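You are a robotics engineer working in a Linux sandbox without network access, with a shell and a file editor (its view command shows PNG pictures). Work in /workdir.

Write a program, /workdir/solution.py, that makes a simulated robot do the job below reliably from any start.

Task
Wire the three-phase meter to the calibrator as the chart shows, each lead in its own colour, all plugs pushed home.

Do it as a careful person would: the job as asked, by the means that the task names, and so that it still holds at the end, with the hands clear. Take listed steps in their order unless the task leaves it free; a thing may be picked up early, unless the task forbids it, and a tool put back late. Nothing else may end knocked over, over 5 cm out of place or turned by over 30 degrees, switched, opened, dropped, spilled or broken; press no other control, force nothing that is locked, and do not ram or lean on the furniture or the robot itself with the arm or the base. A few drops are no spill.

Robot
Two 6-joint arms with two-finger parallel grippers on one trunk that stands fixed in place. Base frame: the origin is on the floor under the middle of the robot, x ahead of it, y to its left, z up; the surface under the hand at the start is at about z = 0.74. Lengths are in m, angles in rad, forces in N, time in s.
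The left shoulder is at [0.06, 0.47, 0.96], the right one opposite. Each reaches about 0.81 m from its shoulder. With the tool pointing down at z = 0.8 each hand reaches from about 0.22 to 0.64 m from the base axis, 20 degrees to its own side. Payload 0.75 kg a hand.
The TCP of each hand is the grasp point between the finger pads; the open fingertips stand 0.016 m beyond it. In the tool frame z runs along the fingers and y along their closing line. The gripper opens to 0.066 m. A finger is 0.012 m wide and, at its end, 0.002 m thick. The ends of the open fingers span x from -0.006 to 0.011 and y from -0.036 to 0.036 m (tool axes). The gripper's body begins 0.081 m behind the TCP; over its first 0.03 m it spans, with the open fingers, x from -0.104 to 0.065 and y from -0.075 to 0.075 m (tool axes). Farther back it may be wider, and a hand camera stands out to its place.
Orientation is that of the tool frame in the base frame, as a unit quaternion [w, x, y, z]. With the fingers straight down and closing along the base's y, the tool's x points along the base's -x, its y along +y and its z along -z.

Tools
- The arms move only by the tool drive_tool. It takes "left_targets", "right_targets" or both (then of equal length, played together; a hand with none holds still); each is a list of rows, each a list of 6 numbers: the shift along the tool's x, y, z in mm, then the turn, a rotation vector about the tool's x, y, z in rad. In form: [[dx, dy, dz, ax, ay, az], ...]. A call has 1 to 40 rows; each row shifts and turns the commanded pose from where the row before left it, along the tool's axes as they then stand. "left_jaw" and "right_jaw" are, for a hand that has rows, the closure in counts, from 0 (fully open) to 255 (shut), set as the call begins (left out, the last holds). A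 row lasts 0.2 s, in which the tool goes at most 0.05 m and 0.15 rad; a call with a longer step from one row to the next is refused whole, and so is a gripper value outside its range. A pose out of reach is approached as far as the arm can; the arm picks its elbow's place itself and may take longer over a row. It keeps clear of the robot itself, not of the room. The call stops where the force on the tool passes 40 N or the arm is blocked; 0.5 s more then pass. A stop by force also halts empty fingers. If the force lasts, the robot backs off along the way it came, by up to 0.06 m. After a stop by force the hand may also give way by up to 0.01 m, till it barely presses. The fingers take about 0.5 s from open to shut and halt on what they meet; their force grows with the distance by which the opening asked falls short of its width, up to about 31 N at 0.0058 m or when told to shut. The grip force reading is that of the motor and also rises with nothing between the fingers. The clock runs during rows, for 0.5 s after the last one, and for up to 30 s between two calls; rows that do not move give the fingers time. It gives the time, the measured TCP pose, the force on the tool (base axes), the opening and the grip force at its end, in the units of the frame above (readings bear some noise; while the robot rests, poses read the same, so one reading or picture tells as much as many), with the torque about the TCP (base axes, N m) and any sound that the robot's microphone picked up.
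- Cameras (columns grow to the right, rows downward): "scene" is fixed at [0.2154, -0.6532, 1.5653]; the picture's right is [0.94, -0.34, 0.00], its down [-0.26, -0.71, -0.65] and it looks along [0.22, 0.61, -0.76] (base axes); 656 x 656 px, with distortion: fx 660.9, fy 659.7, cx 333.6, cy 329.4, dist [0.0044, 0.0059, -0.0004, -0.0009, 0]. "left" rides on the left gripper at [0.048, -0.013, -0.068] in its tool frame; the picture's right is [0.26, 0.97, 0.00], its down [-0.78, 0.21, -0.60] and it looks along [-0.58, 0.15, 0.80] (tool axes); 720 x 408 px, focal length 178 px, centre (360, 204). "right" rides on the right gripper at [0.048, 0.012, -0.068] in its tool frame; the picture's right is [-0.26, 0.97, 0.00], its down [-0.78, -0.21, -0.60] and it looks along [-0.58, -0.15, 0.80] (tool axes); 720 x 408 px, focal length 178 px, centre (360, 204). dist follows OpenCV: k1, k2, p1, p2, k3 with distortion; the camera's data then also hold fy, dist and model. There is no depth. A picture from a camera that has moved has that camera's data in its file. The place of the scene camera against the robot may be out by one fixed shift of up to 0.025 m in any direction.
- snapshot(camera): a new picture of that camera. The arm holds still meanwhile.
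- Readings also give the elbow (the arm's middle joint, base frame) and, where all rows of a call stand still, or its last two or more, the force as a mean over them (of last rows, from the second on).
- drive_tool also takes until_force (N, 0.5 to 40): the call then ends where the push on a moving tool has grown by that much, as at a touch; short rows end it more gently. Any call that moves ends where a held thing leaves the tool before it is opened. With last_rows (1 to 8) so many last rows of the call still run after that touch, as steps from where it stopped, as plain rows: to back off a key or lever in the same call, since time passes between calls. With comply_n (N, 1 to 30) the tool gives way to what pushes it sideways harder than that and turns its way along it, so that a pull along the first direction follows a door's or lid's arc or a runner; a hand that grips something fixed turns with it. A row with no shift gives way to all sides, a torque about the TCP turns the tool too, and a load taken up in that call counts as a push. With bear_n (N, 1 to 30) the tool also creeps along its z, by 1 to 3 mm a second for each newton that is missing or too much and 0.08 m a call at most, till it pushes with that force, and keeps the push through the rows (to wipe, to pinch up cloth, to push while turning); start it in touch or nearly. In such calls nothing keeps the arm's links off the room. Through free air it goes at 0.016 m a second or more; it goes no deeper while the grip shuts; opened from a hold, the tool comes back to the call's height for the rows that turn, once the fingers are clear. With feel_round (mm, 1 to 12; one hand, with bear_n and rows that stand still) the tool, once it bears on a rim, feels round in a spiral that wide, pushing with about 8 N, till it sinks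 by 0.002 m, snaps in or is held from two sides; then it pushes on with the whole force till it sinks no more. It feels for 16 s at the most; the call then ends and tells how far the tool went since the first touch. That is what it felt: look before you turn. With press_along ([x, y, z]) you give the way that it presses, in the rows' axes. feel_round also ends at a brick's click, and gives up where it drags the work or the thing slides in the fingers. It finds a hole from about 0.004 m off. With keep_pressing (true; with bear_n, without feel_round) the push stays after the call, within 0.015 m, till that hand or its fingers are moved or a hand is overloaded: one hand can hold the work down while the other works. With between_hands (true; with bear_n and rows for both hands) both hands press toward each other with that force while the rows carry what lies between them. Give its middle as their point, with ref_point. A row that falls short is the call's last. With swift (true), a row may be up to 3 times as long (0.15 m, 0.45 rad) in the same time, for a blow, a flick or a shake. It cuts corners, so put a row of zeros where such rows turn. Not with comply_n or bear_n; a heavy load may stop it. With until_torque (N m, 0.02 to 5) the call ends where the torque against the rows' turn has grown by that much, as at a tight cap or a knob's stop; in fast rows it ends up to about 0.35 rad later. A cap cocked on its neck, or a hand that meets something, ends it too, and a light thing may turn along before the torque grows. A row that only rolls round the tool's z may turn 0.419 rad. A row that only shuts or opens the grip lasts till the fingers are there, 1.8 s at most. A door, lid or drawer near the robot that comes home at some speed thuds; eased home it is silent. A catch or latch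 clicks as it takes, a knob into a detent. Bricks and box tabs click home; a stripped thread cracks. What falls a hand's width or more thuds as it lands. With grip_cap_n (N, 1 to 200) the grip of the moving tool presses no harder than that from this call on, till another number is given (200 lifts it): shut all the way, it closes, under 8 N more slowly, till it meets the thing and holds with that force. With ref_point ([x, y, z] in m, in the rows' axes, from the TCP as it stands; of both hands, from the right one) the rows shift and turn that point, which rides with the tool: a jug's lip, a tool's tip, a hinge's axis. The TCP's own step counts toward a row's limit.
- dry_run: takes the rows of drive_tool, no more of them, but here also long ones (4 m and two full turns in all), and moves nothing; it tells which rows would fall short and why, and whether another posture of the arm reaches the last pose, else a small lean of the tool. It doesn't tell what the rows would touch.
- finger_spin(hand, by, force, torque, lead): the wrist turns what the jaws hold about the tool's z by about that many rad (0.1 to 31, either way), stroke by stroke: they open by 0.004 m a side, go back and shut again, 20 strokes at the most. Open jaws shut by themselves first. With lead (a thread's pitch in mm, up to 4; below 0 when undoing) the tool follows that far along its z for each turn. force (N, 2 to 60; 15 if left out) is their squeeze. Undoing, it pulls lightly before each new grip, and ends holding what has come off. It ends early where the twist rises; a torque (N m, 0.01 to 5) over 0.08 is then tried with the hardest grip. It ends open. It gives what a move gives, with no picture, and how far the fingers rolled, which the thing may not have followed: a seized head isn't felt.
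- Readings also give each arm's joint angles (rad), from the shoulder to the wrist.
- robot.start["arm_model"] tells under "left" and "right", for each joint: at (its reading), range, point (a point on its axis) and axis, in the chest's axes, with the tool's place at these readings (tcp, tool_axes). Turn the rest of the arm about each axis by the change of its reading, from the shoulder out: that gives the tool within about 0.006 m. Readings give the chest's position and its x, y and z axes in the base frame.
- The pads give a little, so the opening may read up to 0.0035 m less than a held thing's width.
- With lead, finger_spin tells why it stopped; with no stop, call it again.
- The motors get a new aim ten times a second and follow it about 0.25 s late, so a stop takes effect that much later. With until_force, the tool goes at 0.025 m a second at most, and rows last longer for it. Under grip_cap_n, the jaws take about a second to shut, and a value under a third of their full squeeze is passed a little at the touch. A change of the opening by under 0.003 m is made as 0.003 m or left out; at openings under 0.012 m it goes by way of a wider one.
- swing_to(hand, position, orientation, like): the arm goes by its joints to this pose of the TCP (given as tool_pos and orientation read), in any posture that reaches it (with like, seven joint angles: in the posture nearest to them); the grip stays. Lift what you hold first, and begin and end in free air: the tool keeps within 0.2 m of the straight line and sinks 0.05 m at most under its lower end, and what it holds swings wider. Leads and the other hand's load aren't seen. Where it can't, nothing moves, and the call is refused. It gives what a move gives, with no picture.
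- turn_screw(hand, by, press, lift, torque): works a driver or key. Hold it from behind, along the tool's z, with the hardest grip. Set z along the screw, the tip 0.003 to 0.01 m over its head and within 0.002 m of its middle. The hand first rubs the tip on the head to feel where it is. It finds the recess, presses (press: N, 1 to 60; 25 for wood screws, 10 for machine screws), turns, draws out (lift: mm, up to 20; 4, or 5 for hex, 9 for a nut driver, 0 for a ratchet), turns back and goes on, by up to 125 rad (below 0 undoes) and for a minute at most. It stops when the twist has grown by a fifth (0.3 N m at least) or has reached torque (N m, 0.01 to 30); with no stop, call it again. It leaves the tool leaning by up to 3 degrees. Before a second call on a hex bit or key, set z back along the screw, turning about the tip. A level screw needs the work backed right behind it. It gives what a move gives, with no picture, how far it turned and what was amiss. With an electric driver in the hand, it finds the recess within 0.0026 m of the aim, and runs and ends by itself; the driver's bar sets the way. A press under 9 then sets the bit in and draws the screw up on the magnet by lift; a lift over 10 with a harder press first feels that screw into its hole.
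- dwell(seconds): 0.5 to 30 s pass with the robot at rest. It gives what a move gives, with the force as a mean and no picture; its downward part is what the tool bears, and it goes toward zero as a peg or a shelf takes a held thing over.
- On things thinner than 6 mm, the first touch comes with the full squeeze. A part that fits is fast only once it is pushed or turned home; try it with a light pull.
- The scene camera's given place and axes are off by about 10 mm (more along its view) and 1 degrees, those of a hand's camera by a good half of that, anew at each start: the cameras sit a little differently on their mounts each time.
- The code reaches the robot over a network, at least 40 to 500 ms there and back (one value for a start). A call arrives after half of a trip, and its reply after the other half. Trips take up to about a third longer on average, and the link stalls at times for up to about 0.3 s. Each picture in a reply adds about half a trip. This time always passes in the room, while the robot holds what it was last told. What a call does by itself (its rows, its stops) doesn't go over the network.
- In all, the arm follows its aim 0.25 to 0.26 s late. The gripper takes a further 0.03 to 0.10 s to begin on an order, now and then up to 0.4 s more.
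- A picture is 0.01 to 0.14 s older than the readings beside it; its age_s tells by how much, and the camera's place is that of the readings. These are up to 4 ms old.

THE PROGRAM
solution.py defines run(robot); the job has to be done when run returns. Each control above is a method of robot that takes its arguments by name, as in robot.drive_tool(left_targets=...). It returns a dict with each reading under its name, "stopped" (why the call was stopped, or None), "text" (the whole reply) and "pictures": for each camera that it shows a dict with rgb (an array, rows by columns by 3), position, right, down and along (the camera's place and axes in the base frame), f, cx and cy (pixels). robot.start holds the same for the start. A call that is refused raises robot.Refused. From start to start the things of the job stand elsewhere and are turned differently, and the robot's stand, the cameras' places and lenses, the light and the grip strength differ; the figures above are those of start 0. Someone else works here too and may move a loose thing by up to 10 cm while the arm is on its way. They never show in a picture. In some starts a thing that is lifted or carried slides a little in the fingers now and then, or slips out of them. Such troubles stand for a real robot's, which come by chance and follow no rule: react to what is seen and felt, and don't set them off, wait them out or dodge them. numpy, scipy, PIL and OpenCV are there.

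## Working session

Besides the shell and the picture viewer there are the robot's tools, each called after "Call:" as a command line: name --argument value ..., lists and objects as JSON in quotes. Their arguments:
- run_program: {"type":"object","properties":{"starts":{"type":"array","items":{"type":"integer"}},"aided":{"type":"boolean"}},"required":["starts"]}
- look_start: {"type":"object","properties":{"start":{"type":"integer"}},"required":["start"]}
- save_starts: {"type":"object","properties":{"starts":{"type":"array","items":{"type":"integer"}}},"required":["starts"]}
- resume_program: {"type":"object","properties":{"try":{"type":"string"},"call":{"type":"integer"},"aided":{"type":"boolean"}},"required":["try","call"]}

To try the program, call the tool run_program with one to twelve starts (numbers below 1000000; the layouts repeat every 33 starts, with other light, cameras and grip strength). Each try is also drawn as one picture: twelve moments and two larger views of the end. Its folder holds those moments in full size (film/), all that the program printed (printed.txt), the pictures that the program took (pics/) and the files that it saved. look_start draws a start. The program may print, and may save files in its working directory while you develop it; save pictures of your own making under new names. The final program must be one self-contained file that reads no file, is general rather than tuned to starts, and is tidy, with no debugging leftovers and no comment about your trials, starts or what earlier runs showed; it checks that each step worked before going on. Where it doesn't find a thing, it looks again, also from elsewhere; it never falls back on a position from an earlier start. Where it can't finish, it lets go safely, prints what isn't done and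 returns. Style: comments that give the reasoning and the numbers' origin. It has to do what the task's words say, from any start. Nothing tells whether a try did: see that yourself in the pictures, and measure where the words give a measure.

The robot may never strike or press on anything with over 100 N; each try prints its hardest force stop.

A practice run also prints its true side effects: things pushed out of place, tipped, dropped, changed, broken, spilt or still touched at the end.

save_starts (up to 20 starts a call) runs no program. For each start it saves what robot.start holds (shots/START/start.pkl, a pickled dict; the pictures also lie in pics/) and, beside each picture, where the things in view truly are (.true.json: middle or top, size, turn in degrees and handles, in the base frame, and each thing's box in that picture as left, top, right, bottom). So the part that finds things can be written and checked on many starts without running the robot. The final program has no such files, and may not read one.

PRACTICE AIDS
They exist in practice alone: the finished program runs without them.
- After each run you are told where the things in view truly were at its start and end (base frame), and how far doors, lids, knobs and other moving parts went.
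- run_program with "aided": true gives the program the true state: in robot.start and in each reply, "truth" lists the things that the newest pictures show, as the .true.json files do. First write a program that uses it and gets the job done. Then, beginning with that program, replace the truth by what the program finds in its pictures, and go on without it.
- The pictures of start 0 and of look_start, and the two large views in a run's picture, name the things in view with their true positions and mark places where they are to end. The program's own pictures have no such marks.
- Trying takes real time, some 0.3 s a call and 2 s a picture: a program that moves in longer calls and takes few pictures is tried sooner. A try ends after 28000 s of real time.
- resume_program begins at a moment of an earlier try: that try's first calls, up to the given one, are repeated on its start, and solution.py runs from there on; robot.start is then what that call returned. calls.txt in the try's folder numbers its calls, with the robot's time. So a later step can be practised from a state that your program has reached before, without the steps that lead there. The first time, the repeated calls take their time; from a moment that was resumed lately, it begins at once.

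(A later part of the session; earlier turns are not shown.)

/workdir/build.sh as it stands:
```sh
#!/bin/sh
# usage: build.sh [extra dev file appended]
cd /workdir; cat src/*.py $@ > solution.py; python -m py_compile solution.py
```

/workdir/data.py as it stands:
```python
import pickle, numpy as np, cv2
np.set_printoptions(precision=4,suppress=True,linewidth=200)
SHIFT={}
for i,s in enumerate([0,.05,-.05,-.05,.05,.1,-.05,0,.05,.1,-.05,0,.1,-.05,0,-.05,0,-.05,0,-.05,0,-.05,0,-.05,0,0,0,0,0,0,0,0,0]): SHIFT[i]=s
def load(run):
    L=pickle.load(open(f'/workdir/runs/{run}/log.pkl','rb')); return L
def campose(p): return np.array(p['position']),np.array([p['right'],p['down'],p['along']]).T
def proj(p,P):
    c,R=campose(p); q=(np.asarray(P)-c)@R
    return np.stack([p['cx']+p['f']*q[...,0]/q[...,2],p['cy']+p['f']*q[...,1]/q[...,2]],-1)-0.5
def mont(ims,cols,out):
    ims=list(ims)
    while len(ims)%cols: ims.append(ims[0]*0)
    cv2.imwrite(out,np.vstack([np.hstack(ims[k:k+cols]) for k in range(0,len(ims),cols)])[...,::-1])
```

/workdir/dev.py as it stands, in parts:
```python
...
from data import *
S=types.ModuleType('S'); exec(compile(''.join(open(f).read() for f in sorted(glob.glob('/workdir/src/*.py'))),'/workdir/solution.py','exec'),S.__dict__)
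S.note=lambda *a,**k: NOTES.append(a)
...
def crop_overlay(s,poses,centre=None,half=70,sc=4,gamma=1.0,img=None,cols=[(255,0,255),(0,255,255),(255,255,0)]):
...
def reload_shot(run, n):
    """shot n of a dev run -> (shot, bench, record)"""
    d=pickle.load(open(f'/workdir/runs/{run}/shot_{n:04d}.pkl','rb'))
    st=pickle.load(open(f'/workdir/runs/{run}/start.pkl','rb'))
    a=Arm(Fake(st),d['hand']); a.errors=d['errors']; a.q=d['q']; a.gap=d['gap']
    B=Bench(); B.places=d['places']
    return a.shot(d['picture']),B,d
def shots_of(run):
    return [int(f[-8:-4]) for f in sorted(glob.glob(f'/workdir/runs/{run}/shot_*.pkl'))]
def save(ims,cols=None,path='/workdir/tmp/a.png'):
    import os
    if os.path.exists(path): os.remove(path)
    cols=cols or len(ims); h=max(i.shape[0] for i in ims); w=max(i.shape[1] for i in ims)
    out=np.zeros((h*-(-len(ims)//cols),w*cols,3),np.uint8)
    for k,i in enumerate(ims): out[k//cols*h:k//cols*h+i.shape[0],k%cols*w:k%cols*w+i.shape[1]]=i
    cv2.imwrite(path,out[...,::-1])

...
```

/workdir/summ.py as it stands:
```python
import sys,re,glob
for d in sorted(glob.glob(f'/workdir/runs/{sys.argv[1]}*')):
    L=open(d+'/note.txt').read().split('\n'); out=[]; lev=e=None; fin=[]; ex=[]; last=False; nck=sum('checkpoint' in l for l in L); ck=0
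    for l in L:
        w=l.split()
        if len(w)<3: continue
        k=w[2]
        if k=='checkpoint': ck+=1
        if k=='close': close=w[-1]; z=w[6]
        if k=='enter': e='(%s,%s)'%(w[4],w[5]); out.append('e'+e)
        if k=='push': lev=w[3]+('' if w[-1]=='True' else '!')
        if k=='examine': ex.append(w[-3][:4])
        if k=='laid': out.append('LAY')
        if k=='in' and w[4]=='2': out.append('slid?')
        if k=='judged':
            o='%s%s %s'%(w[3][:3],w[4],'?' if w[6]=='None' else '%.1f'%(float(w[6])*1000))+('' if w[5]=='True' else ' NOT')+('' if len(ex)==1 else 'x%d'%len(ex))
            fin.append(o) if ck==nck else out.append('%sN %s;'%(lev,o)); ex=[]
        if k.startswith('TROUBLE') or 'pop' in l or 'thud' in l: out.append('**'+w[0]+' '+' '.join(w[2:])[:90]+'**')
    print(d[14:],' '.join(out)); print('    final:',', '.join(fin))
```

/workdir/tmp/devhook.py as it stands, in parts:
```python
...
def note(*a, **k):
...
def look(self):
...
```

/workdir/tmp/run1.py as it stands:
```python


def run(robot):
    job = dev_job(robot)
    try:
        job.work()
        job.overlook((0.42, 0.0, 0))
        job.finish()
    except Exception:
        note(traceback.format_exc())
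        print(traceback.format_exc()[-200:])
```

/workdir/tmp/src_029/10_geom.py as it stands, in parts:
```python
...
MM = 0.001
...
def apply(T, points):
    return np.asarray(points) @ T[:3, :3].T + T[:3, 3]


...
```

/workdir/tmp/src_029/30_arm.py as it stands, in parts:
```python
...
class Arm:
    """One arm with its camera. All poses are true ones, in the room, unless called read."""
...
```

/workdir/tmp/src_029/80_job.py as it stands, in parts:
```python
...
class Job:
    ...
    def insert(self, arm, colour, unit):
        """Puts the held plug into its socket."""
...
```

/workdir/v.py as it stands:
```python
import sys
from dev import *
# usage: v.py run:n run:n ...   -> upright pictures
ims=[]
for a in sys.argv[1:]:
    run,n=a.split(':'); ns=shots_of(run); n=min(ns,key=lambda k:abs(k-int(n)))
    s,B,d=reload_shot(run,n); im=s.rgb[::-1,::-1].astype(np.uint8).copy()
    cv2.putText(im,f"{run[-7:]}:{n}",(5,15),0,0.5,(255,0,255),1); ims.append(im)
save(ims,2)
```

```bash
cd /workdir && grep -h "in hand\|enter\|TROUBLE\|shut" runs/029_start15/note.txt | cut -c1-120 | awk '$1<260 || $1>520' | head -90; cat > tmp/hand.py <<'E'
import sys
sys.path.insert(0,'/workdir')
from dev import *
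ims=[]
for a in sys.argv[1:]:
    run,n=a.split(':'); s,B,d=reload_shot(run,int(n))
    im=crop_overlay(s,[s.hand@d['grip']],half=55,sc=3,gamma=0.8)
    cv2.putText(im,f"{run[-4:]}:{n}",(5,15),0,0.5,(255,0,255),1); ims.append(im)
save(ims,4)
E
python tmp/hand.py 029_start15:438 029_start15:478 029_start15:504 029_start14:458 2>&1 | tail -3; grep "in hand white" runs/029_start14/note.txt
```

```text
77 144s shut 0.0122 <0.5 0.0 15.5 | -0.0 -157.1 -0.0>
80 153s in hand yellow <1.9 0.3 -0.0 | -0.1 0.0 0.1> 0.5294 0.0122
80 153s in hand 2 yellow <4.2 -0.1 -2.8 | -0.2 1.6 0.2> 0.8036
86 161s enter <-7.3 0.8 0.4 | 24.0 0.1 0.1> [-7.42 -3.81  0.46]
108 200s shut 0.0122 <1.3 0.0 12.4 | -0.0 -158.1 -0.0>
111 206s in hand yellow <0.6 0.2 -0.0 | -0.0 0.0 -0.5> 0.5395 0.0122
111 206s in hand 2 yellow <5.3 -0.2 -4.4 | -0.8 -3.5 0.3> 0.8308
117 215s enter <-17.1 0.4 -2.1 | -0.5 1.3 0.4> [-17.2   -5.04   6.32]
120 219s in hand yellow <0.1 0.2 -0.0 | -0.1 -0.0 -0.2> 0.64 0.0118
126 226s enter <-12.5 0.7 -0.4 | -0.3 0.4 0.0> [-10.27  -2.51   1.05]
152 277s shut 0.0122 <-0.3 0.0 15.1 | -0.0 -158.4 -0.0>
155 284s in hand green <1.2 -0.2 -0.0 | 0.0 -0.0 0.4> 0.8353 0.0122
181 331s shut 0.0118 <1.2 0.0 15.5 | -0.0 -153.5 -0.0>
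184 338s in hand green <3.5 0.1 -0.0 | 0.1 0.0 -0.6> 0.7778 0.0118
190 347s enter <-13.9 -2.0 -0.3 | -23.7 0.8 0.3> [-13.92  10.75   5.02]
193 350s in hand green <-0.4 -0.1 -0.0 | -0.1 -0.0 0.6> 0.8657 0.0118
199 358s enter <-9.4 -1.1 0.3 | -24.3 0.3 -0.0> [-7.18  3.77  1.99]
222 401s shut 0.0118 <1.2 0.0 13.9 | -0.0 -155.8 -0.0>
225 406s in hand green <1.1 0.2 -0.0 | -0.2 -0.0 0.0> 0.7273 0.0118
231 415s enter <-7.3 0.1 -0.6 | -5.7 0.1 -0.0> [-6.58 -0.41  1.04]
256 461s shut 0.0118 <-0.0 0.0 13.2 | -0.0 -158.6 -0.0>
259 468s in hand red <1.6 -0.1 -0.0 | 0.1 0.0 -0.1> 0.85 0.0118
541 932s shut 0.0122 <2.8 0.0 12.4 | -0.0 -147.4 -0.0>
544 937s in hand white <2.7 0.5 -0.0 | -0.1 -0.0 -0.5> 0.5667 0.0122
550 945s enter <-14.8 1.6 -0.6 | -0.2 0.6 0.1> [-14.9   -7.41   4.36]
553 949s in hand white <0.1 0.1 -0.0 | -0.1 -0.0 -0.0> 0.5424 0.0118
553 949s in hand 2 white <9.1 0.2 -0.6 | 0.4 27.3 -0.3> 0.6875
559 957s enter <-14.5 2.1 -0.5 | -0.6 0.5 -0.0> [-13.76  -6.67   3.51]
562 961s in hand white <0.2 0.1 -0.0 | -0.1 -0.0 -0.1> 0.6167 0.0118
568 968s enter <-14.4 0.9 -0.3 | -0.1 0.5 0.3> [-10.3   -4.48   0.59]
571 972s in hand white <-0.1 -0.0 -0.0 | -0.1 0.0 0.0> 0.65 0.0118
577 980s enter <-19.2 2.4 -7.2 | -0.5 0.9 -0.1> [-17.85  -8.08   5.33]
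579 984s TROUBLE the white plug's pin doesn't find its socket
584 993s in hand white <2.4 -0.0 -0.0 | -0.1 0.0 -0.1> 0.4386 0.0118
584 993s in hand 2 white <7.2 0.2 0.1 | 0.5 28.6 -0.3> 0.697
605 1032s shut 0.0122 <1.8 0.0 13.3 | -0.0 -160.4 -0.0>
608 1038s in hand white <1.7 -0.3 -0.0 | 0.0 0.1 0.8> 0.7826 0.0122
614 1047s enter <-9.7 0.2 0.2 | 0.1 0.1 -0.0> [-7.27 -3.35 -0.1 ]
635 1090s shut 0.0122 <1.3 0.0 12.4 | -0.0 -163.1 -0.0>
638 1098s in hand black <1.2 0.3 -0.0 | -0.1 0.0 -0.1> 0.8209 0.0122
644 1106s enter <-13.6 1.1 -0.8 | -0.2 0.4 0.4> [-12.82  -5.21   4.36]
666 1150s shut 0.0118 <1.2 0.0 14.4 | -0.0 -153.9 -0.0>
669 1158s in hand black <-0.4 0.5 -0.0 | -0.1 0.0 -0.2> 0.9107 0.0118
675 1167s enter <-19.9 3.2 -4.4 | 5.1 1.1 0.2> [-17.63 -10.77   4.54]
678 1171s in hand black <0.1 0.2 0.0 | -0.1 -0.0 -0.6> 0.6667 0.0122
684 1178s enter <-16.4 1.4 -3.1 | 5.6 0.9 0.2> [-13.23  -7.57   2.5 ]
687 1182s in hand black <-0.1 -0.1 0.0 | -0.1 -0.0 -0.3> 0.6842 0.0118
693 1190s enter <-19.9 4.7 0.0 | 5.8 0.8 0.3> [-15.98  -7.32   3.38]
696 1194s in hand black <-0.0 -0.1 0.0 | -0.0 -0.0 -0.2> 0.7368 0.0118
702 1201s enter <-16.5 1.2 -3.3 | 5.4 0.7 0.1> [-14.74  -8.41   4.59]
704 1205s TROUBLE the black plug's pin doesn't find its socket
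709 1217s in hand black <0.0 -0.1 0.0 | -0.1 -0.0 -0.1> 0.7069 0.0118
728 1255s shut 0.0118 <2.5 0.0 12.5 | -0.0 -155.9 -0.0>
731 1262s in hand black <1.6 -0.2 0.0 | -0.0 -0.0 0.4> 0.9833 0.0122
737 1271s enter <-10.5 0.2 -0.6 | 6.2 0.2 0.1> [-9.57 -5.02  1.1 ]
    d=pickle.load(open(f'/workdir/runs/{run}/shot_{n:04d}.pkl','rb'))
                  ~~~~^^^^^^^^^^^^^^^^^^^^^^^^^^^^^^^^^^^^^^^^^^^^^^
FileNotFoundError: [Errno 2] No such file or directory: '/workdir/runs/029_start14/shot_0458.pkl'
443 881s in hand white <1.2 -0.1 0.0 | 0.1 -0.0 -0.3> 0.7568 0.012
474 941s in hand white <0.8 -0.1 0.0 | -0.0 -0.0 -0.2> 0.8841 0.0118
```

```bash
cd /workdir && python tmp/hand.py 029_start15:80 029_start15:111 029_start15:438 029_start15:478 029_start15:504 029_start15:544 029_start15:584 029_start15:608 029_start15:638 029_start15:669 029_start15:678 029_start15:731 2>&1 | tail -3
```

```text
(no output)
```

View /workdir/tmp/a.png

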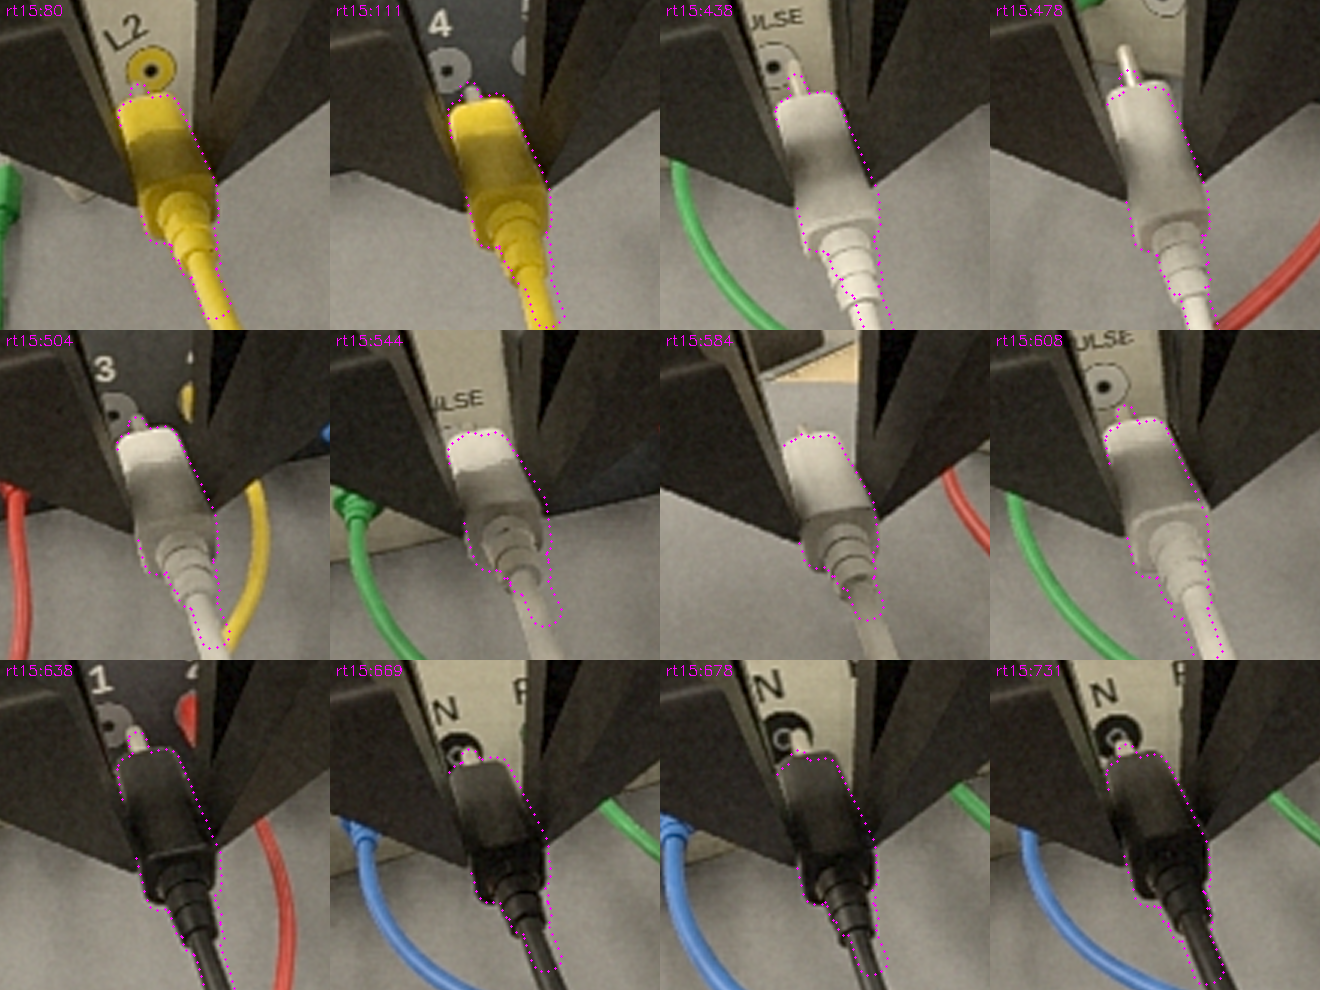

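```bash
cd /workdir && cat > tmp/run2.py <<'E'


_close_on, _press = Job.close_on, Arm.press


def close_on(self, arm, colour, plug, hand):
    _close_on(self, arm, colour, plug, hand)
    note("ref")
    arm.look()


def press(self, pose, force, rows, sway=()):
    if rows == 5:
        note("near")
        self.look()
    _press(self, pose, force, rows, sway)


Job.close_on, Arm.press = close_on, press
E
./build.sh tmp/devhook.py tmp/run2.py tmp/run1.py
```

```text
(no output)
```

Call:
run_program --starts '[15,10,467,331]' --aided true

```text
start 15: the program ran to its end; ended at 1343 s after 793 calls; force stops 0; side effects: none; picture: runs/030_start15/film.png
truly, at the start (base frame, m): red lead middle [0.434, 0.191, 0.751]; red plug middle [0.559, 0.205, 0.754], turned -90.0 degrees; red plug middle [0.559, 0.177, 0.754], turned -90.0 degrees; yellow lead middle [0.434, -0.375, 0.751]; yellow plug middle [0.559, -0.361, 0.754], turned -90.0 degrees; yellow plug middle [0.559, -0.389, 0.754], turned -90.0 degrees; blue lead middle [0.434, 0.247, 0.751]; blue plug middle [0.559, 0.261, 0.754], turned -90.0 degrees; blue plug middle [0.559, 0.233, 0.754], turned -90.0 degrees; black lead middle [0.434, -0.487, 0.751]; black plug middle [0.559, -0.473, 0.754], turned -90.0 degrees; black plug middle [0.559, -0.501, 0.754], turned -90.0 degrees; green lead middle [0.434, 0.135, 0.751]; green plug middle [0.559, 0.149, 0.754], turned -90.0 degrees; green plug middle [0.559, 0.121, 0.754], turned -90.0 degrees; white lead middle [0.434, -0.431, 0.751]
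truly, at the end (base frame, m): red lead middle [0.409, -0.057, 0.765]; red plug middle [0.516, 0.066, 0.784], turned -90.0 degrees; red plug middle [0.514, -0.171, 0.784], turned -92.0 degrees; yellow lead middle [0.414, -0.097, 0.765]; yellow plug middle [0.516, 0.034, 0.784], turned -89.0 degrees; yellow plug middle [0.512, -0.235, 0.784], turned -92.0 degrees; blue lead middle [0.425, -0.104, 0.775]; blue plug middle [0.515, 0.002, 0.784], turned -90.0 degrees; blue plug middle [0.511, -0.267, 0.784], turned -92.0 degrees; black lead middle [0.485, -0.026, 0.789]; black plug middle [0.516, -0.03, 0.784], turned 90.0 degrees; black plug middle [0.515, -0.139, 0.784], turned -92.0 degrees; green lead middle [0.406, -0.184, 0.768]; green plug middle [0.516, -0.062, 0.784], turned -90.0 degrees; green plug middle [0.51, -0.299, 0.784], turned -92.0 degrees; white lead middle [0.393, -0.144, 0.768]
the black plug's pin doesn't find its socket
the black plug's pin doesn't find its socket
all twelve plugs are home

start 10: the program ran to its end; ended at 1268 s after 590 calls; force stops 0; side effects: none; picture: runs/030_start10/film.png
truly, at the start (base frame, m): red lead middle [0.434, 0.191, 0.751]; red plug middle [0.559, 0.205, 0.754], turned -90.0 degrees; red plug middle [0.559, 0.177, 0.754], turned -90.0 degrees; yellow lead middle [0.434, -0.375, 0.751]; yellow plug middle [0.559, -0.361, 0.754], turned -90.0 degrees; yellow plug middle [0.559, -0.389, 0.754], turned -90.0 degrees; blue lead middle [0.434, 0.247, 0.751]; blue plug middle [0.559, 0.261, 0.754], turned -90.0 degrees; blue plug middle [0.559, 0.233, 0.754], turned -90.0 degrees; black lead middle [0.434, -0.487, 0.751]; black plug middle [0.559, -0.473, 0.754], turned -90.0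 degrees; black plug middle [0.559, -0.501, 0.754], turned -90.0 degrees; green lead middle [0.434, 0.135, 0.751]; green plug middle [0.559, 0.149, 0.754], turned -90.0 degrees; green plug middle [0.559, 0.121, 0.754], turned -90.0 degrees; white lead middle [0.434, -0.431, 0.751]
truly, at the end (base frame, m): red lead middle [0.408, -0.059, 0.767]; red plug middle [0.515, 0.065, 0.784], turned -90.0 degrees; red plug middle [0.515, -0.176, 0.784], turned -91.0 degrees; yellow lead middle [0.416, -0.101, 0.766]; yellow plug middle [0.515, 0.033, 0.784], turned -89.0 degrees; yellow plug middle [0.515, -0.24, 0.784], turned -90.0 degrees; blue lead middle [0.415, -0.137, 0.77]; blue plug middle [0.515, 0.001, 0.784], turned -90.0 degrees; blue plug middle [0.515, -0.272, 0.784], turned -91.0 degrees; black lead middle [0.4, -0.087, 0.771]; black plug middle [0.515, -0.144, 0.784], turned -90.0 degrees; black plug middle [0.515, -0.031, 0.784], turned -90.0 degrees; green lead middle [0.408, -0.188, 0.767]; green plug middle [0.515, -0.063, 0.784], turned -90.0 degrees; green plug middle [0.515, -0.304, 0.784], turned -90.0 degrees; white lead middle [0.393, -0.146, 0.767]
all twelve plugs are home

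start 467: the program ran to its end; ended at 1308 s after 610 calls; force stops 0; side effects: none; picture: runs/030_start467/film.png
truly, at the start (base frame, m): red lead middle [0.433, 0.341, 0.751]; red plug middle [0.559, 0.355, 0.754], turned -90.0 degrees; red plug middle [0.559, 0.327, 0.754], turned -90.0 degrees; yellow lead middle [0.434, -0.225, 0.751]; yellow plug middle [0.56, -0.211, 0.754], turned -90.0 degrees; yellow plug middle [0.56, -0.239, 0.754], turned -90.0 degrees; blue lead middle [0.433, 0.397, 0.751]; blue plug middle [0.559, 0.411, 0.754], turned -90.0 degrees; blue plug middle [0.559, 0.383, 0.754], turned -90.0 degrees; black lead middle [0.434, -0.337, 0.751]; black plug middle [0.56, -0.323, 0.754], turned -90.0 degrees; black plug middle [0.56, -0.351, 0.754], turned -90.0 degrees; green lead middle [0.433, 0.285, 0.751]; green plug middle [0.559, 0.299, 0.754], turned -90.0 degrees; green plug middle [0.559, 0.271, 0.754], turned -90.0 degrees; white lead middle [0.434, -0.281, 0.751]
truly, at the end (base frame, m): red lead middle [0.409, 0.09, 0.767]; red plug middle [0.515, 0.215, 0.784], turned -90.0 degrees; red plug middle [0.515, -0.025, 0.784], turned -91.0 degrees; yellow lead middle [0.416, 0.048, 0.766]; yellow plug middle [0.515, 0.183, 0.784], turned -89.0 degrees; yellow plug middle [0.515, -0.089, 0.784], turned -91.0 degrees; blue lead middle [0.415, 0.015, 0.772]; blue plug middle [0.515, 0.151, 0.784], turned -90.0 degrees; blue plug middle [0.515, -0.121, 0.784], turned -90.0 degrees; black lead middle [0.403, 0.052, 0.77]; black plug middle [0.515, 0.007, 0.784], turned -90.0 degrees; black plug middle [0.515, 0.119, 0.784], turned -90.0 degrees; green lead middle [0.409, -0.035, 0.767]; green plug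 middle [0.515, 0.087, 0.784], turned -90.0 degrees; green plug middle [0.515, -0.153, 0.784], turned -90.0 degrees; white lead middle [0.394, 0.01, 0.767]
all twelve plugs are home

start 331: the program ran to its end; ended at 1213 s after 638 calls; force stops 0; side effects: none; picture: runs/030_start331/film.png
truly, at the start (base frame, m): red lead middle [0.434, 0.291, 0.751]; red plug middle [0.559, 0.305, 0.754], turned -90.0 degrees; red plug middle [0.559, 0.277, 0.754], turned -90.0 degrees; yellow lead middle [0.434, -0.275, 0.751]; yellow plug middle [0.559, -0.261, 0.754], turned -90.0 degrees; yellow plug middle [0.559, -0.289, 0.754], turned -90.0 degrees; blue lead middle [0.434, 0.347, 0.751]; blue plug middle [0.559, 0.361, 0.754], turned -90.0 degrees; blue plug middle [0.559, 0.333, 0.754], turned -90.0 degrees; black lead middle [0.434, -0.387, 0.751]; black plug middle [0.559, -0.373, 0.754], turned -90.0 degrees; black plug middle [0.559, -0.401, 0.754], turned -90.0 degrees; green lead middle [0.434, 0.235, 0.751]; green plug middle [0.559, 0.249, 0.754], turned -90.0 degrees; green plug middle [0.559, 0.221, 0.754], turned -90.0 degrees; white lead middle [0.434, -0.331, 0.751]
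truly, at the end (base frame, m): red lead middle [0.408, 0.041, 0.768]; red plug middle [0.515, 0.165, 0.784], turned -90.0 degrees; red plug middle [0.515, -0.075, 0.784], turned -90.0 degrees; yellow lead middle [0.415, -0.002, 0.766]; yellow plug middle [0.515, 0.133, 0.784], turned -90.0 degrees; yellow plug middle [0.514, -0.139, 0.784], turned -91.0 degrees; blue lead middle [0.414, -0.037, 0.77]; blue plug middle [0.515, 0.1, 0.784], turned -89.0 degrees; blue plug middle [0.514, -0.171, 0.784], turned -91.0 degrees; black lead middle [0.4, 0.009, 0.772]; black plug middle [0.515, -0.043, 0.784], turned -90.0 degrees; black plug middle [0.515, 0.069, 0.784], turned -90.0 degrees; green lead middle [0.408, -0.086, 0.767]; green plug middle [0.515, 0.037, 0.784], turned -90.0 degrees; green plug middle [0.514, -0.203, 0.784], turned -91.0 degrees; white lead middle [0.394, -0.041, 0.767]
the red plug sits too badly in the fingers
all twelve plugs are home
```

```bash
cd /workdir; python summ.py 030_start15 | cut -c1-1200; python v.py 030_start15:900 030_start15:640 030_start15:690 030_start15:720
```

```text
030_start15 e(0.7,0.6) e(2.0,0.1) 17N yel0 -0.9; e(0.9,-2.0) e(0.3,-0.4) 14N yel1 1.5; LAY e(-0.2,0.1) 14N gre0 -1.2; e(-1.6,-0.1) 17N gre1 1.0; LAY e(-0.0,-0.5) 14N red0 -1.7; e(1.4,-0.9) e(-0.2,0.8) 11N red1 1.3; LAY e(-0.2,1.1) 17N blu0 -0.1; e(-1.3,-1.0) 14N blu1 1.5; e(0.8,-0.2) 14N whi0 0.9; e(0.6,-0.4) 14N whi1 -0.7; e(2.0,-1.0) e(1.8,-0.8) e(1.4,-0.5) e(2.9,-4.2) **584 TROUBLE the black plug's pin doesn't find its socket** LAY e(0.4,-0.2) 14N bla1 0.9; e(4.0,-3.0) e(5.6,-3.0) e(2.6,-1.4) e(1.5,-5.8) **692 TROUBLE the black plug's pin doesn't find its socket** LAY e(-0.4,-3.1) 14N bla0 -2.4;
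    final: gre1 ?x3, blu1 ?x3, yel1 ?x3, whi1 ?x3, red1 ?x3, bla1 ?x3, whi0 0.2, gre0 -0.6, bla0 -2.0, blu0 0.3, yel0 1.4x3, red0 -0.2
```

View /workdir/tmp/a.png

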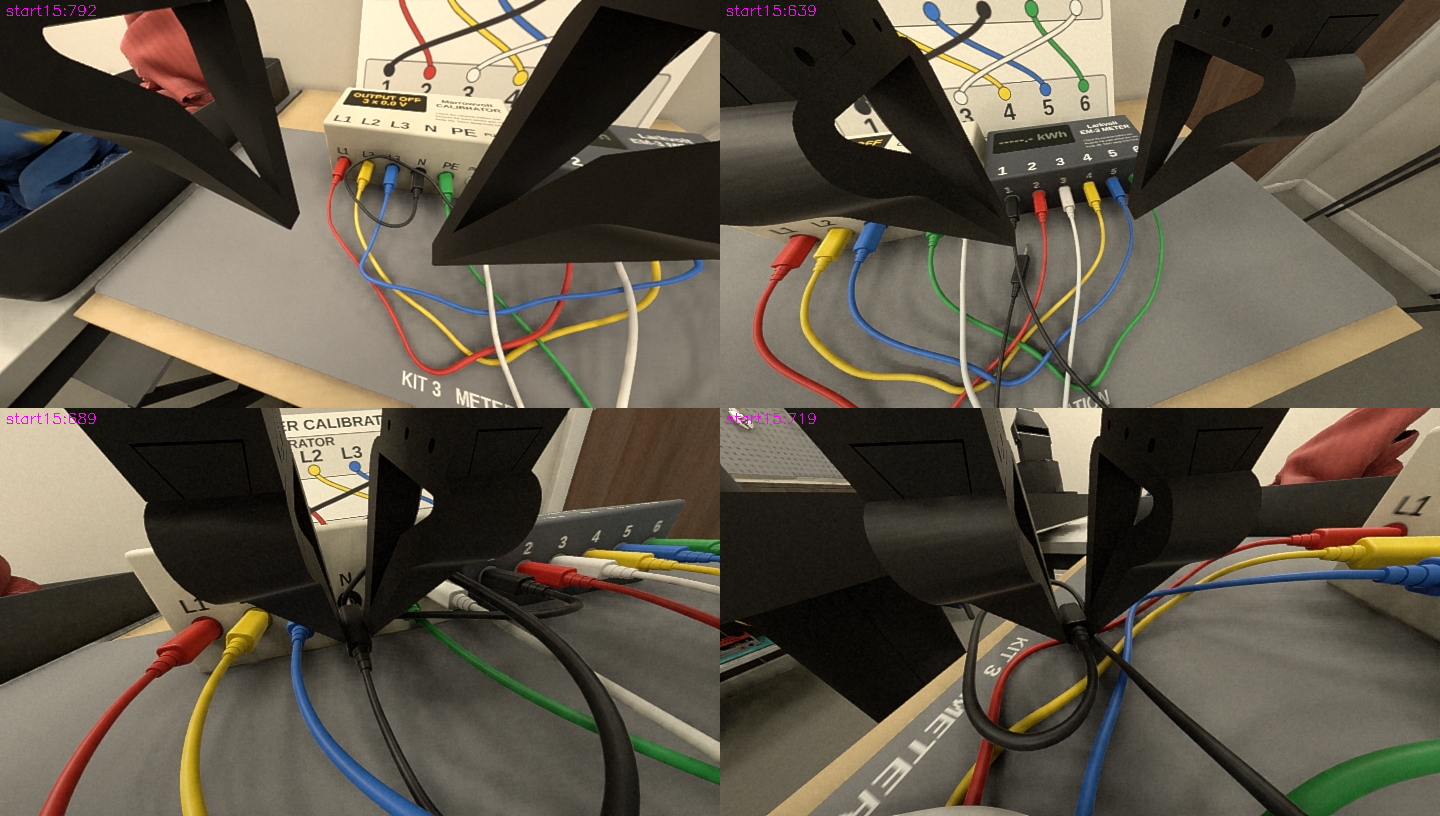

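```bash
cd /workdir && cat > tmp/held.py <<'E'
import sys
sys.path.insert(0,'/workdir')
from dev import *
def held_shots(run):
    """per carry: list of (n, kind, truth offset in the believed plug's axes relative to grip at closing, pitch)"""
    L=open(f'/workdir/runs/{run}/note.txt').read().split('\n')
    kinds={int(l.split()[0])+1:l.split()[2] for l in L if l.split()[2:] in(['ref'],['near'])}
    out=[];cur=None;last=-9
    for n in shots_of(run):
        d=pickle.load(open(f'/workdir/runs/{run}/shot_{n:04d}.pkl','rb'))
        if not d['held']: cur=None; continue
        s,B,d=reload_shot(run,n)
        if cur is None or kinds.get(n)=='ref': cur=[]; out.append(cur); g0=d['grip']
        P=s.hand@g0; e=None
        if d['truth']:
            near=[t for t in d['truth'] if t['name']==d['held']+' plug']
            if near:
                t=min(near,key=lambda t:np.linalg.norm(np.array(t['centre'])-P[:3,3]))
                if np.linalg.norm(np.array(t['centre'])-P[:3,3])<.03:
                    e=np.r_[(np.array(t['centre'])-apply(P,[1.5*MM,0,0]))*1000,t.get('tilt',90)-90-np.degrees(np.arcsin(P[2,0]))]
        cur.append(dict(n=n,kind=kinds.get(n,'look'),e=e,colour=d['held'],g0=g0,hand=d['hand'],P=P))
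    return out
if __name__=='__main__':
  for run in sys.argv[1:]:
    print(run)
    for c in held_shots(run):
        r=c[0]; 
        if r['e'] is None: continue
        print(' ',r['n'],r['colour'][:3],r['hand'][0],'z%.1f'%(r['g0'][2,3]*1000),'ref(%.0f %.0f %.0f|%.0f)'%tuple(r['e']),' '.join('%s(%.0f %.0f %.0f|%.0f)'%(x['kind'][0],*(x['e']-r['e']*[1,1,1,0])) for x in c[1:5] if x['e'] is not None))
E
python tmp/held.py 030_start15 030_start10 030_start467 030_start331
```

```text
030_start15
  83 yel r z15.3 ref(-2 -6 -1|2) l(5 4 -1|2) n(5 2 -1|2) l(5 3 -0|3) n(5 2 -0|3)
  127 yel r z12.9 ref(-1 -6 -1|0) l(1 2 -0|1) n(1 2 -0|0) l(0 3 1|4) n(1 2 1|4)
  173 gre l z15.6 ref(3 -4 -0|-1) l(-1 2 2|-0)
  203 gre l z19.0 ref(2 -4 1|-3) l(-1 2 1|-2) n(-1 1 0|-3)
  237 gre r z12.1 ref(2 -2 -2|3) l(-4 -1 1|2) n(-3 -1 1|3)
  274 red l z14.1 ref(4 -4 1|-3) l(-2 1 1|-5)
  301 red l z14.0 ref(3 -4 0|-1) l(-0 1 2|-1) n(-1 0 1|-1)
  335 red r z12.1 ref(3 -2 -1|-1) l(-2 -0 1|-1) n(-3 -1 2|-2) l(-3 -0 2|-0) n(-2 -1 2|-0)
  380 blu l z14.5 ref(5 -5 1|-1) l(-3 2 -0|-4)
  407 blu l z13.7 ref(4 -4 1|-4) l(-2 2 1|-4) n(-2 1 -0|-3)
  443 blu r z13.4 ref(2 -4 2|-1) l(-4 2 1|-2) n(-4 1 1|-2)
  542 bla r z12.0 ref(-3 -6 -1|4) l(5 3 -2|3) n(5 2 -2|4) l(4 3 -1|7) n(5 1 -0|7)
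  617 bla r z14.3 ref(-1 -5 -1|0) l(3 2 -0|0) n(2 1 1|2)
  650 bla r z14.8 ref(4 -4 -2|7) l(2 1 0|9) n(1 0 2|13) l(1 1 1|13) n(1 -0 1|13)
  719 bla r z14.5 ref(-0 -1 -0|3) l(4 -1 2|4) n(4 -2 2|4)
030_start10
  84 yel r z15.6 ref(-3 7 4|0) l(-4 -1 -0|0) n(-4 -0 -0|0)
  120 yel r z13.2 ref(-5 6 3|-0) l(-0 1 -0|0) n(0 1 0|0)
  155 gre l z15.7 ref(-6 7 3|3) l(4 -2 -0|2)
  186 gre l z16.9 ref(-7 8 4|-3) l(3 -2 -1|-3) n(3 -1 -0|-4)
  220 gre r z12.5 ref(-5 6 4|2) l(0 1 0|2) n(1 1 1|2)
  256 red l z12.9 ref(-7 7 4|0) l(3 -3 -1|0)
  283 red l z13.3 ref(-8 7 4|-1) l(2 -1 -1|-1) n(3 0 -1|-1)
  317 red r z13.8 ref(-5 3 5|-3) l(2 3 0|-3) n(2 4 0|-3)
  352 blu l z15.6 ref(-9 7 4|-1) l(5 -1 -1|-1)
  379 blu l z14.8 ref(-10 7 3|-2) l(5 -0 0|-2) n(5 -0 -0|-2)
  414 blu r z11.9 ref(-5 5 5|0) l(2 1 0|-0) n(2 2 1|0)
  513 bla r z12.4 ref(-1 8 3|0) l(-3 -2 0|0) n(-4 -1 0|0)
  545 bla r z12.3 ref(-3 6 4|1) l(-3 0 -1|1) n(-2 0 0|1)
030_start467
  79 yel r z14.6 ref(0 -0 -1|1) l(0 2 0|1)
  106 yel r z13.3 ref(-0 -0 -3|-0) l(1 0 0|-0) n(-0 -0 -0|-0)
  140 yel l z15.7 ref(0 1 -1|1) l(0 -0 -0|1) n(-0 -0 -1|1)
  175 gre l z13.7 ref(0 0 -1|1) l(-0 -0 -0|1)
  202 gre l z16.3 ref(0 1 -2|-0) l(0 -1 0|0) n(0 -1 -0|-0)
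  235 gre r z14.4 ref(1 -1 -0|1) l(0 1 1|2) n(-1 1 -1|1)
  269 red l z13.5 ref(3 -0 -1|2) l(0 1 1|1) n(-0 1 0|1)
  303 red l z15.0 ref(0 1 -2|0) l(-0 -1 0|1) n(0 -2 -0|0)
  338 blu l z12.7 ref(1 -0 -1|2) l(-0 1 1|2)
  369 blu l z14.2 ref(1 0 -1|1) l(0 -1 -0|0) n(-1 -1 -0|0)
  404 blu r z14.8 ref(1 0 -1|3) l(-0 -0 -0|4) n(-0 -0 -0|4)
  502 bla r z15.1 ref(1 -1 -2|0) l(1 1 0|0) n(-0 1 0|0)
  536 bla r z14.0 ref(-1 -1 -2|0) l(1 2 0|-0)
  561 bla l z13.7 ref(-0 1 -2|1) l(1 -1 -0|0) n(1 -1 -0|1)
030_start331
  78 yel r z13.5 ref(9 -0 -0|1) l(-1 2 1|1)
  105 yel r z15.8 ref(8 -0 -2|-0) l(1 1 2|-1) n(0 1 1|-0)
  138 yel l z16.3 ref(5 1 0|-2) l(-1 -1 0|-1) n(-0 -1 -0|-2)
  173 gre l z14.6 ref(7 1 0|1) l(0 -2 -0|1)
  200 gre l z15.2 ref(4 2 2|1) l(2 -2 -0|2) n(1 -1 -0|2)
  235 gre r z13.9 ref(6 -0 0|2) l(1 0 1|2) n(1 1 -1|2)
  272 red l z13.3 ref(6 2 0|1) l(1 -1 -2|2) l(1 -3 -1|1)
  302 red l z13.9 ref(6 2 -1|0) l(1 -2 -0|-0) n(1 -2 -0|0)
  336 red r z11.7 ref(6 -0 -0|1) l(1 0 -0|0) n(0 1 -1|0)
  372 blu l z16.9 ref(5 0 -1|1) l(2 -1 -0|2)
  399 blu l z14.5 ref(5 1 -1|1) l(1 -1 0|1) n(1 -1 0|1)
  433 blu r z12.6 ref(6 -1 -0|1) l(2 1 0|2) n(0 1 0|1)
  533 bla r z14.7 ref(10 1 -2|1) l(-1 -1 1|1) n(-1 -1 1|2)
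  568 bla r z13.5 ref(8 -1 -1|2) l(-2 2 1|2)
  593 bla l z13.7 ref(5 1 -2|1) l(1 -2 1|2) n(1 -1 1|1)
```

```bash
cd /workdir && grep -h "calibrated" runs/030*/note.txt runs/029_start15/note.txt | cut -c1-230; cat > tmp/near.py <<'E'
import sys
sys.path.insert(0,'/workdir'); sys.path.insert(0,'/workdir/tmp')
from held import *
for run in sys.argv[1:]:
    print(run)
    L=open(f'/workdir/runs/{run}/note.txt').read().split('\n')
    ent={int(l.split()[0]):l for l in L if l.split()[2:3]==['enter']}
    seats=[]
    for n in shots_of(run):
        d=pickle.load(open(f'/workdir/runs/{run}/shot_{n:04d}.pkl','rb'))
        if d['truth'] and not d['held']: seats+=[(n,t['name'],np.array(t['centre'])) for t in d['truth'] if t['name'].endswith('plug') and abs(t['centre'][2]-.784)<.002 and t['centre'][0]>.508]
    for c in held_shots(run):
        for x in c:
            if x['kind']!='near' or x['e'] is None: continue
            s,B,d=reload_shot(run,x['n'])
            tc=apply(x['P'],[1.5*MM,0,0])+x['e'][:3]*MM
            seat=next((p for n,name,p in seats if n>x['n'] and name.startswith(x['colour']) and abs(p[1]-tc[1])<.012),None)
            if seat is None: continue
            t=min([t for t in d['truth'] if t['name']==x['colour']+' plug'],key=lambda t:np.linalg.norm(np.array(t['centre'])-tc))
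            pit=t['tilt']-90; yaw=t['yaw']+90
            off=(tc-seat)*1000
            print(' ',x['n'],x['colour'][:3],x['hand'][0],'centre',off.round(),'pitch',pit,'yaw',yaw,'tip y %.1f z %.1f'%(off[1]+28.5*np.sin(np.radians(yaw)),off[2]+28.5*np.sin(np.radians(pit))),ent.get(x['n']+1,'').split('|')[0].split('<')[-1])
E
python tmp/near.py 030_start15 030_start10
```

```text
25 46s calibrated right 65 [0.09 0.22] [  0.67   8.69   4.18  41.09 -23.96 -11.4   -0.     0.1    0.02  -0.82   0.47   0.57  -0.36   2.8   -0.31   3.41  -3.27   3.14]
50 97s calibrated left 36 [0.19 0.66] [-11.7   11.2  -18.82  78.53 -42.98  62.28  -0.71   5.51  -1.1   -1.01  -1.28   0.77   4.18  -1.19   6.63  -4.21  11.32  -7.43]
25 37s calibrated right 71 [0.11 0.35] [  0.73   9.44  -3.07 -33.46 -41.59 -31.87   0.02   0.08   0.03  -0.12  -0.77   0.26  -3.34  -2.54  -4.39  -4.21   9.09 -15.65]
48 75s calibrated left 32 [0.14 0.37] [-19.56 -19.61  13.77  34.72  38.07  -0.31   3.04   1.38  -2.92   1.17   0.17   2.49  -0.69   2.59  11.39  -4.56  13.92   2.49]
23 36s calibrated right 60 [0.19 0.57] [  2.71 -10.66  -1.86  51.79  69.03  -9.64   0.06   0.41  -0.11  -0.67  -0.04   1.71   1.93  -1.94   0.18   0.15   0.75  -2.44]
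48 78s calibrated left 67 [0.06 0.16] [ 10.62   4.76   3.22 -17.51  -7.79  77.38  -2.21   1.07   3.59   0.93  -0.71   0.35  -1.47  -1.84   0.69   2.03   7.37  -3.24]
25 45s calibrated right 64 [0.08 0.23] [ -1.22  -3.4    2.46 -19.86 -15.75  33.68   0.05  -0.12  -0.01   0.96  -0.04  -0.99   2.    -4.44  -3.7    8.37  -7.71  -0.21]
48 92s calibrated left 64 [0.07 0.24] [ -8.97  -3.99  -0.93  23.55  13.35 -29.76   1.12  -0.23   0.12  -0.36   0.53   1.48   2.99  -1.57   8.58  -1.99  -0.6   -8.27]
25 36s calibrated right 71 [0.1  0.35] [  0.92  11.66  -4.07 -33.5  -41.6  -31.96   0.09   0.15  -0.08  -0.51  -0.29   0.09  -2.9   -2.62  -4.35  -5.01   4.51 -14.84]
48 73s calibrated left 32 [0.12 0.31] [-18.95 -14.74  10.02  36.68  40.59   0.99   3.13   2.59  -2.15   1.14  -0.83   1.71  -0.64   2.68  11.34  -3.46  13.15   2.81]
030_start15
  92 yel r centre [-18.   0.  -3.] pitch 2 yaw 0.0 tip y 0.0 z -2.0 -13.6 0.7 0.6 
  102 yel r centre [-19.   0.  -2.] pitch 3 yaw -1.0 tip y -0.5 z -0.5 -13.1 2.0 0.1 
  136 yel r centre [-19.   0.  -3.] pitch 0 yaw -1.0 tip y -0.5 z -3.0 -16.6 0.9 -2.0 
  146 yel r centre [-20.  -1.  -1.] pitch 4 yaw 0.0 tip y -1.0 z 1.0 -11.8 0.3 -0.4 
  212 gre l centre [-22.  -1.   2.] pitch -3 yaw 1.0 tip y -0.5 z 0.5 -9.3 -0.2 0.1 
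  246 gre r centre [-18.   2.  -2.] pitch 3 yaw 0.0 tip y 2.0 z -0.5 -10.1 -1.6 -0.1 
  310 red l centre [-21.   0.   0.] pitch -1 yaw 0.0 tip y 0.0 z -0.5 -9.8 -0.0 -0.5 
  344 red r centre [-20.   0.  -2.] pitch -2 yaw 0.0 tip y 0.0 z -3.0 -15.8 1.4 -0.9 
  354 red r centre [-21.  -1.  -1.] pitch 0 yaw 0.0 tip y -1.0 z -1.0 -8.1 -0.2 0.8 
  416 blu l centre [-23.   0.   1.] pitch -3 yaw 1.0 tip y 0.5 z -0.5 -7.5 -0.2 1.1 
  452 blu r centre [-25.   1.   2.] pitch -2 yaw 0.0 tip y 1.0 z 1.0 -8.3 -1.3 -1.0 
  551 bla r centre [-17.  -1.  -3.] pitch 4 yaw 0.0 tip y -1.0 z -1.0 -17.8 2.0 -1.0 
  561 bla r centre [-17.  -3.  -2.] pitch 7 yaw 0.0 tip y -3.0 z 1.5 -14.9 1.8 -0.8 
  571 bla r centre [-18.  -2.   1.] pitch 7 yaw 0.0 tip y -2.0 z 4.5 -14.8 1.4 -0.5 
  581 bla r centre [-18.  -2.  -5.] pitch 7 yaw 0.0 tip y -2.0 z -1.5 -17.8 2.9 -4.2 
  626 bla r centre [-19.  -2.  -1.] pitch 2 yaw -1.0 tip y -2.5 z -0.0 -9.3 0.4 -0.2 
  659 bla r centre [-17.   0.  -2.] pitch 13 yaw 0.0 tip y 0.0 z 4.4 -19.3 4.0 -3.0 
  669 bla r centre [-17.   0.  -2.] pitch 13 yaw 1.0 tip y 0.5 z 4.4 -19.5 5.6 -3.0 
  679 bla r centre [-16.   0.   1.] pitch 13 yaw 1.0 tip y 0.5 z 7.4 -18.4 2.6 -1.4 
  689 bla r centre [-17.   2.  -3.] pitch 19 yaw 1.0 tip y 2.5 z 6.3 -17.5 1.5 -5.8 
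  728 bla r centre [-19.   0.   0.] pitch 4 yaw 180.0 tip y 0.0 z 2.0 -11.6 -0.4 -3.1 
030_start10
  93 yel r centre [-21.   0.  -2.] pitch 0 yaw 0.0 tip y 0.0 z -2.0 -6.6 0.4 0.1 
  129 yel r centre [-22.   0.  -1.] pitch 0 yaw 0.0 tip y 0.0 z -1.0 -10.3 0.2 -0.0 
  195 gre l centre [-24.  -1.   1.] pitch -4 yaw 0.0 tip y -1.0 z -1.0 -8.5 -0.6 1.4 
  229 gre r centre [-21.   0.   0.] pitch 2 yaw 1.0 tip y 0.5 z 1.0 -8.7 -0.5 -0.6 
  292 red l centre [-19.   1.  -1.] pitch -1 yaw 0.0 tip y 1.0 z -1.5 -8.2 -0.8 0.9 
  326 red r centre [-23.   0.   0.] pitch -3 yaw 0.0 tip y 0.0 z -1.5 -9.7 -0.1 -0.2 
  388 blu l centre [-21.   0.  -3.] pitch -2 yaw 0.0 tip y 0.0 z -4.0 -10.0 -1.0 1.1 
  423 blu r centre [-22.  -1.   0.] pitch 0 yaw -1.0 tip y -1.5 z 0.0 -9.2 0.5 -1.4 
  522 bla r centre [-20.  -1.  -1.] pitch 0 yaw -1.0 tip y -1.5 z -1.0 -8.6 0.2 0.1 
  554 bla r centre [-20.  -1.   0.] pitch 1 yaw 0.0 tip y -1.0 z 0.5 -11.4 0.2 -0.4 
```

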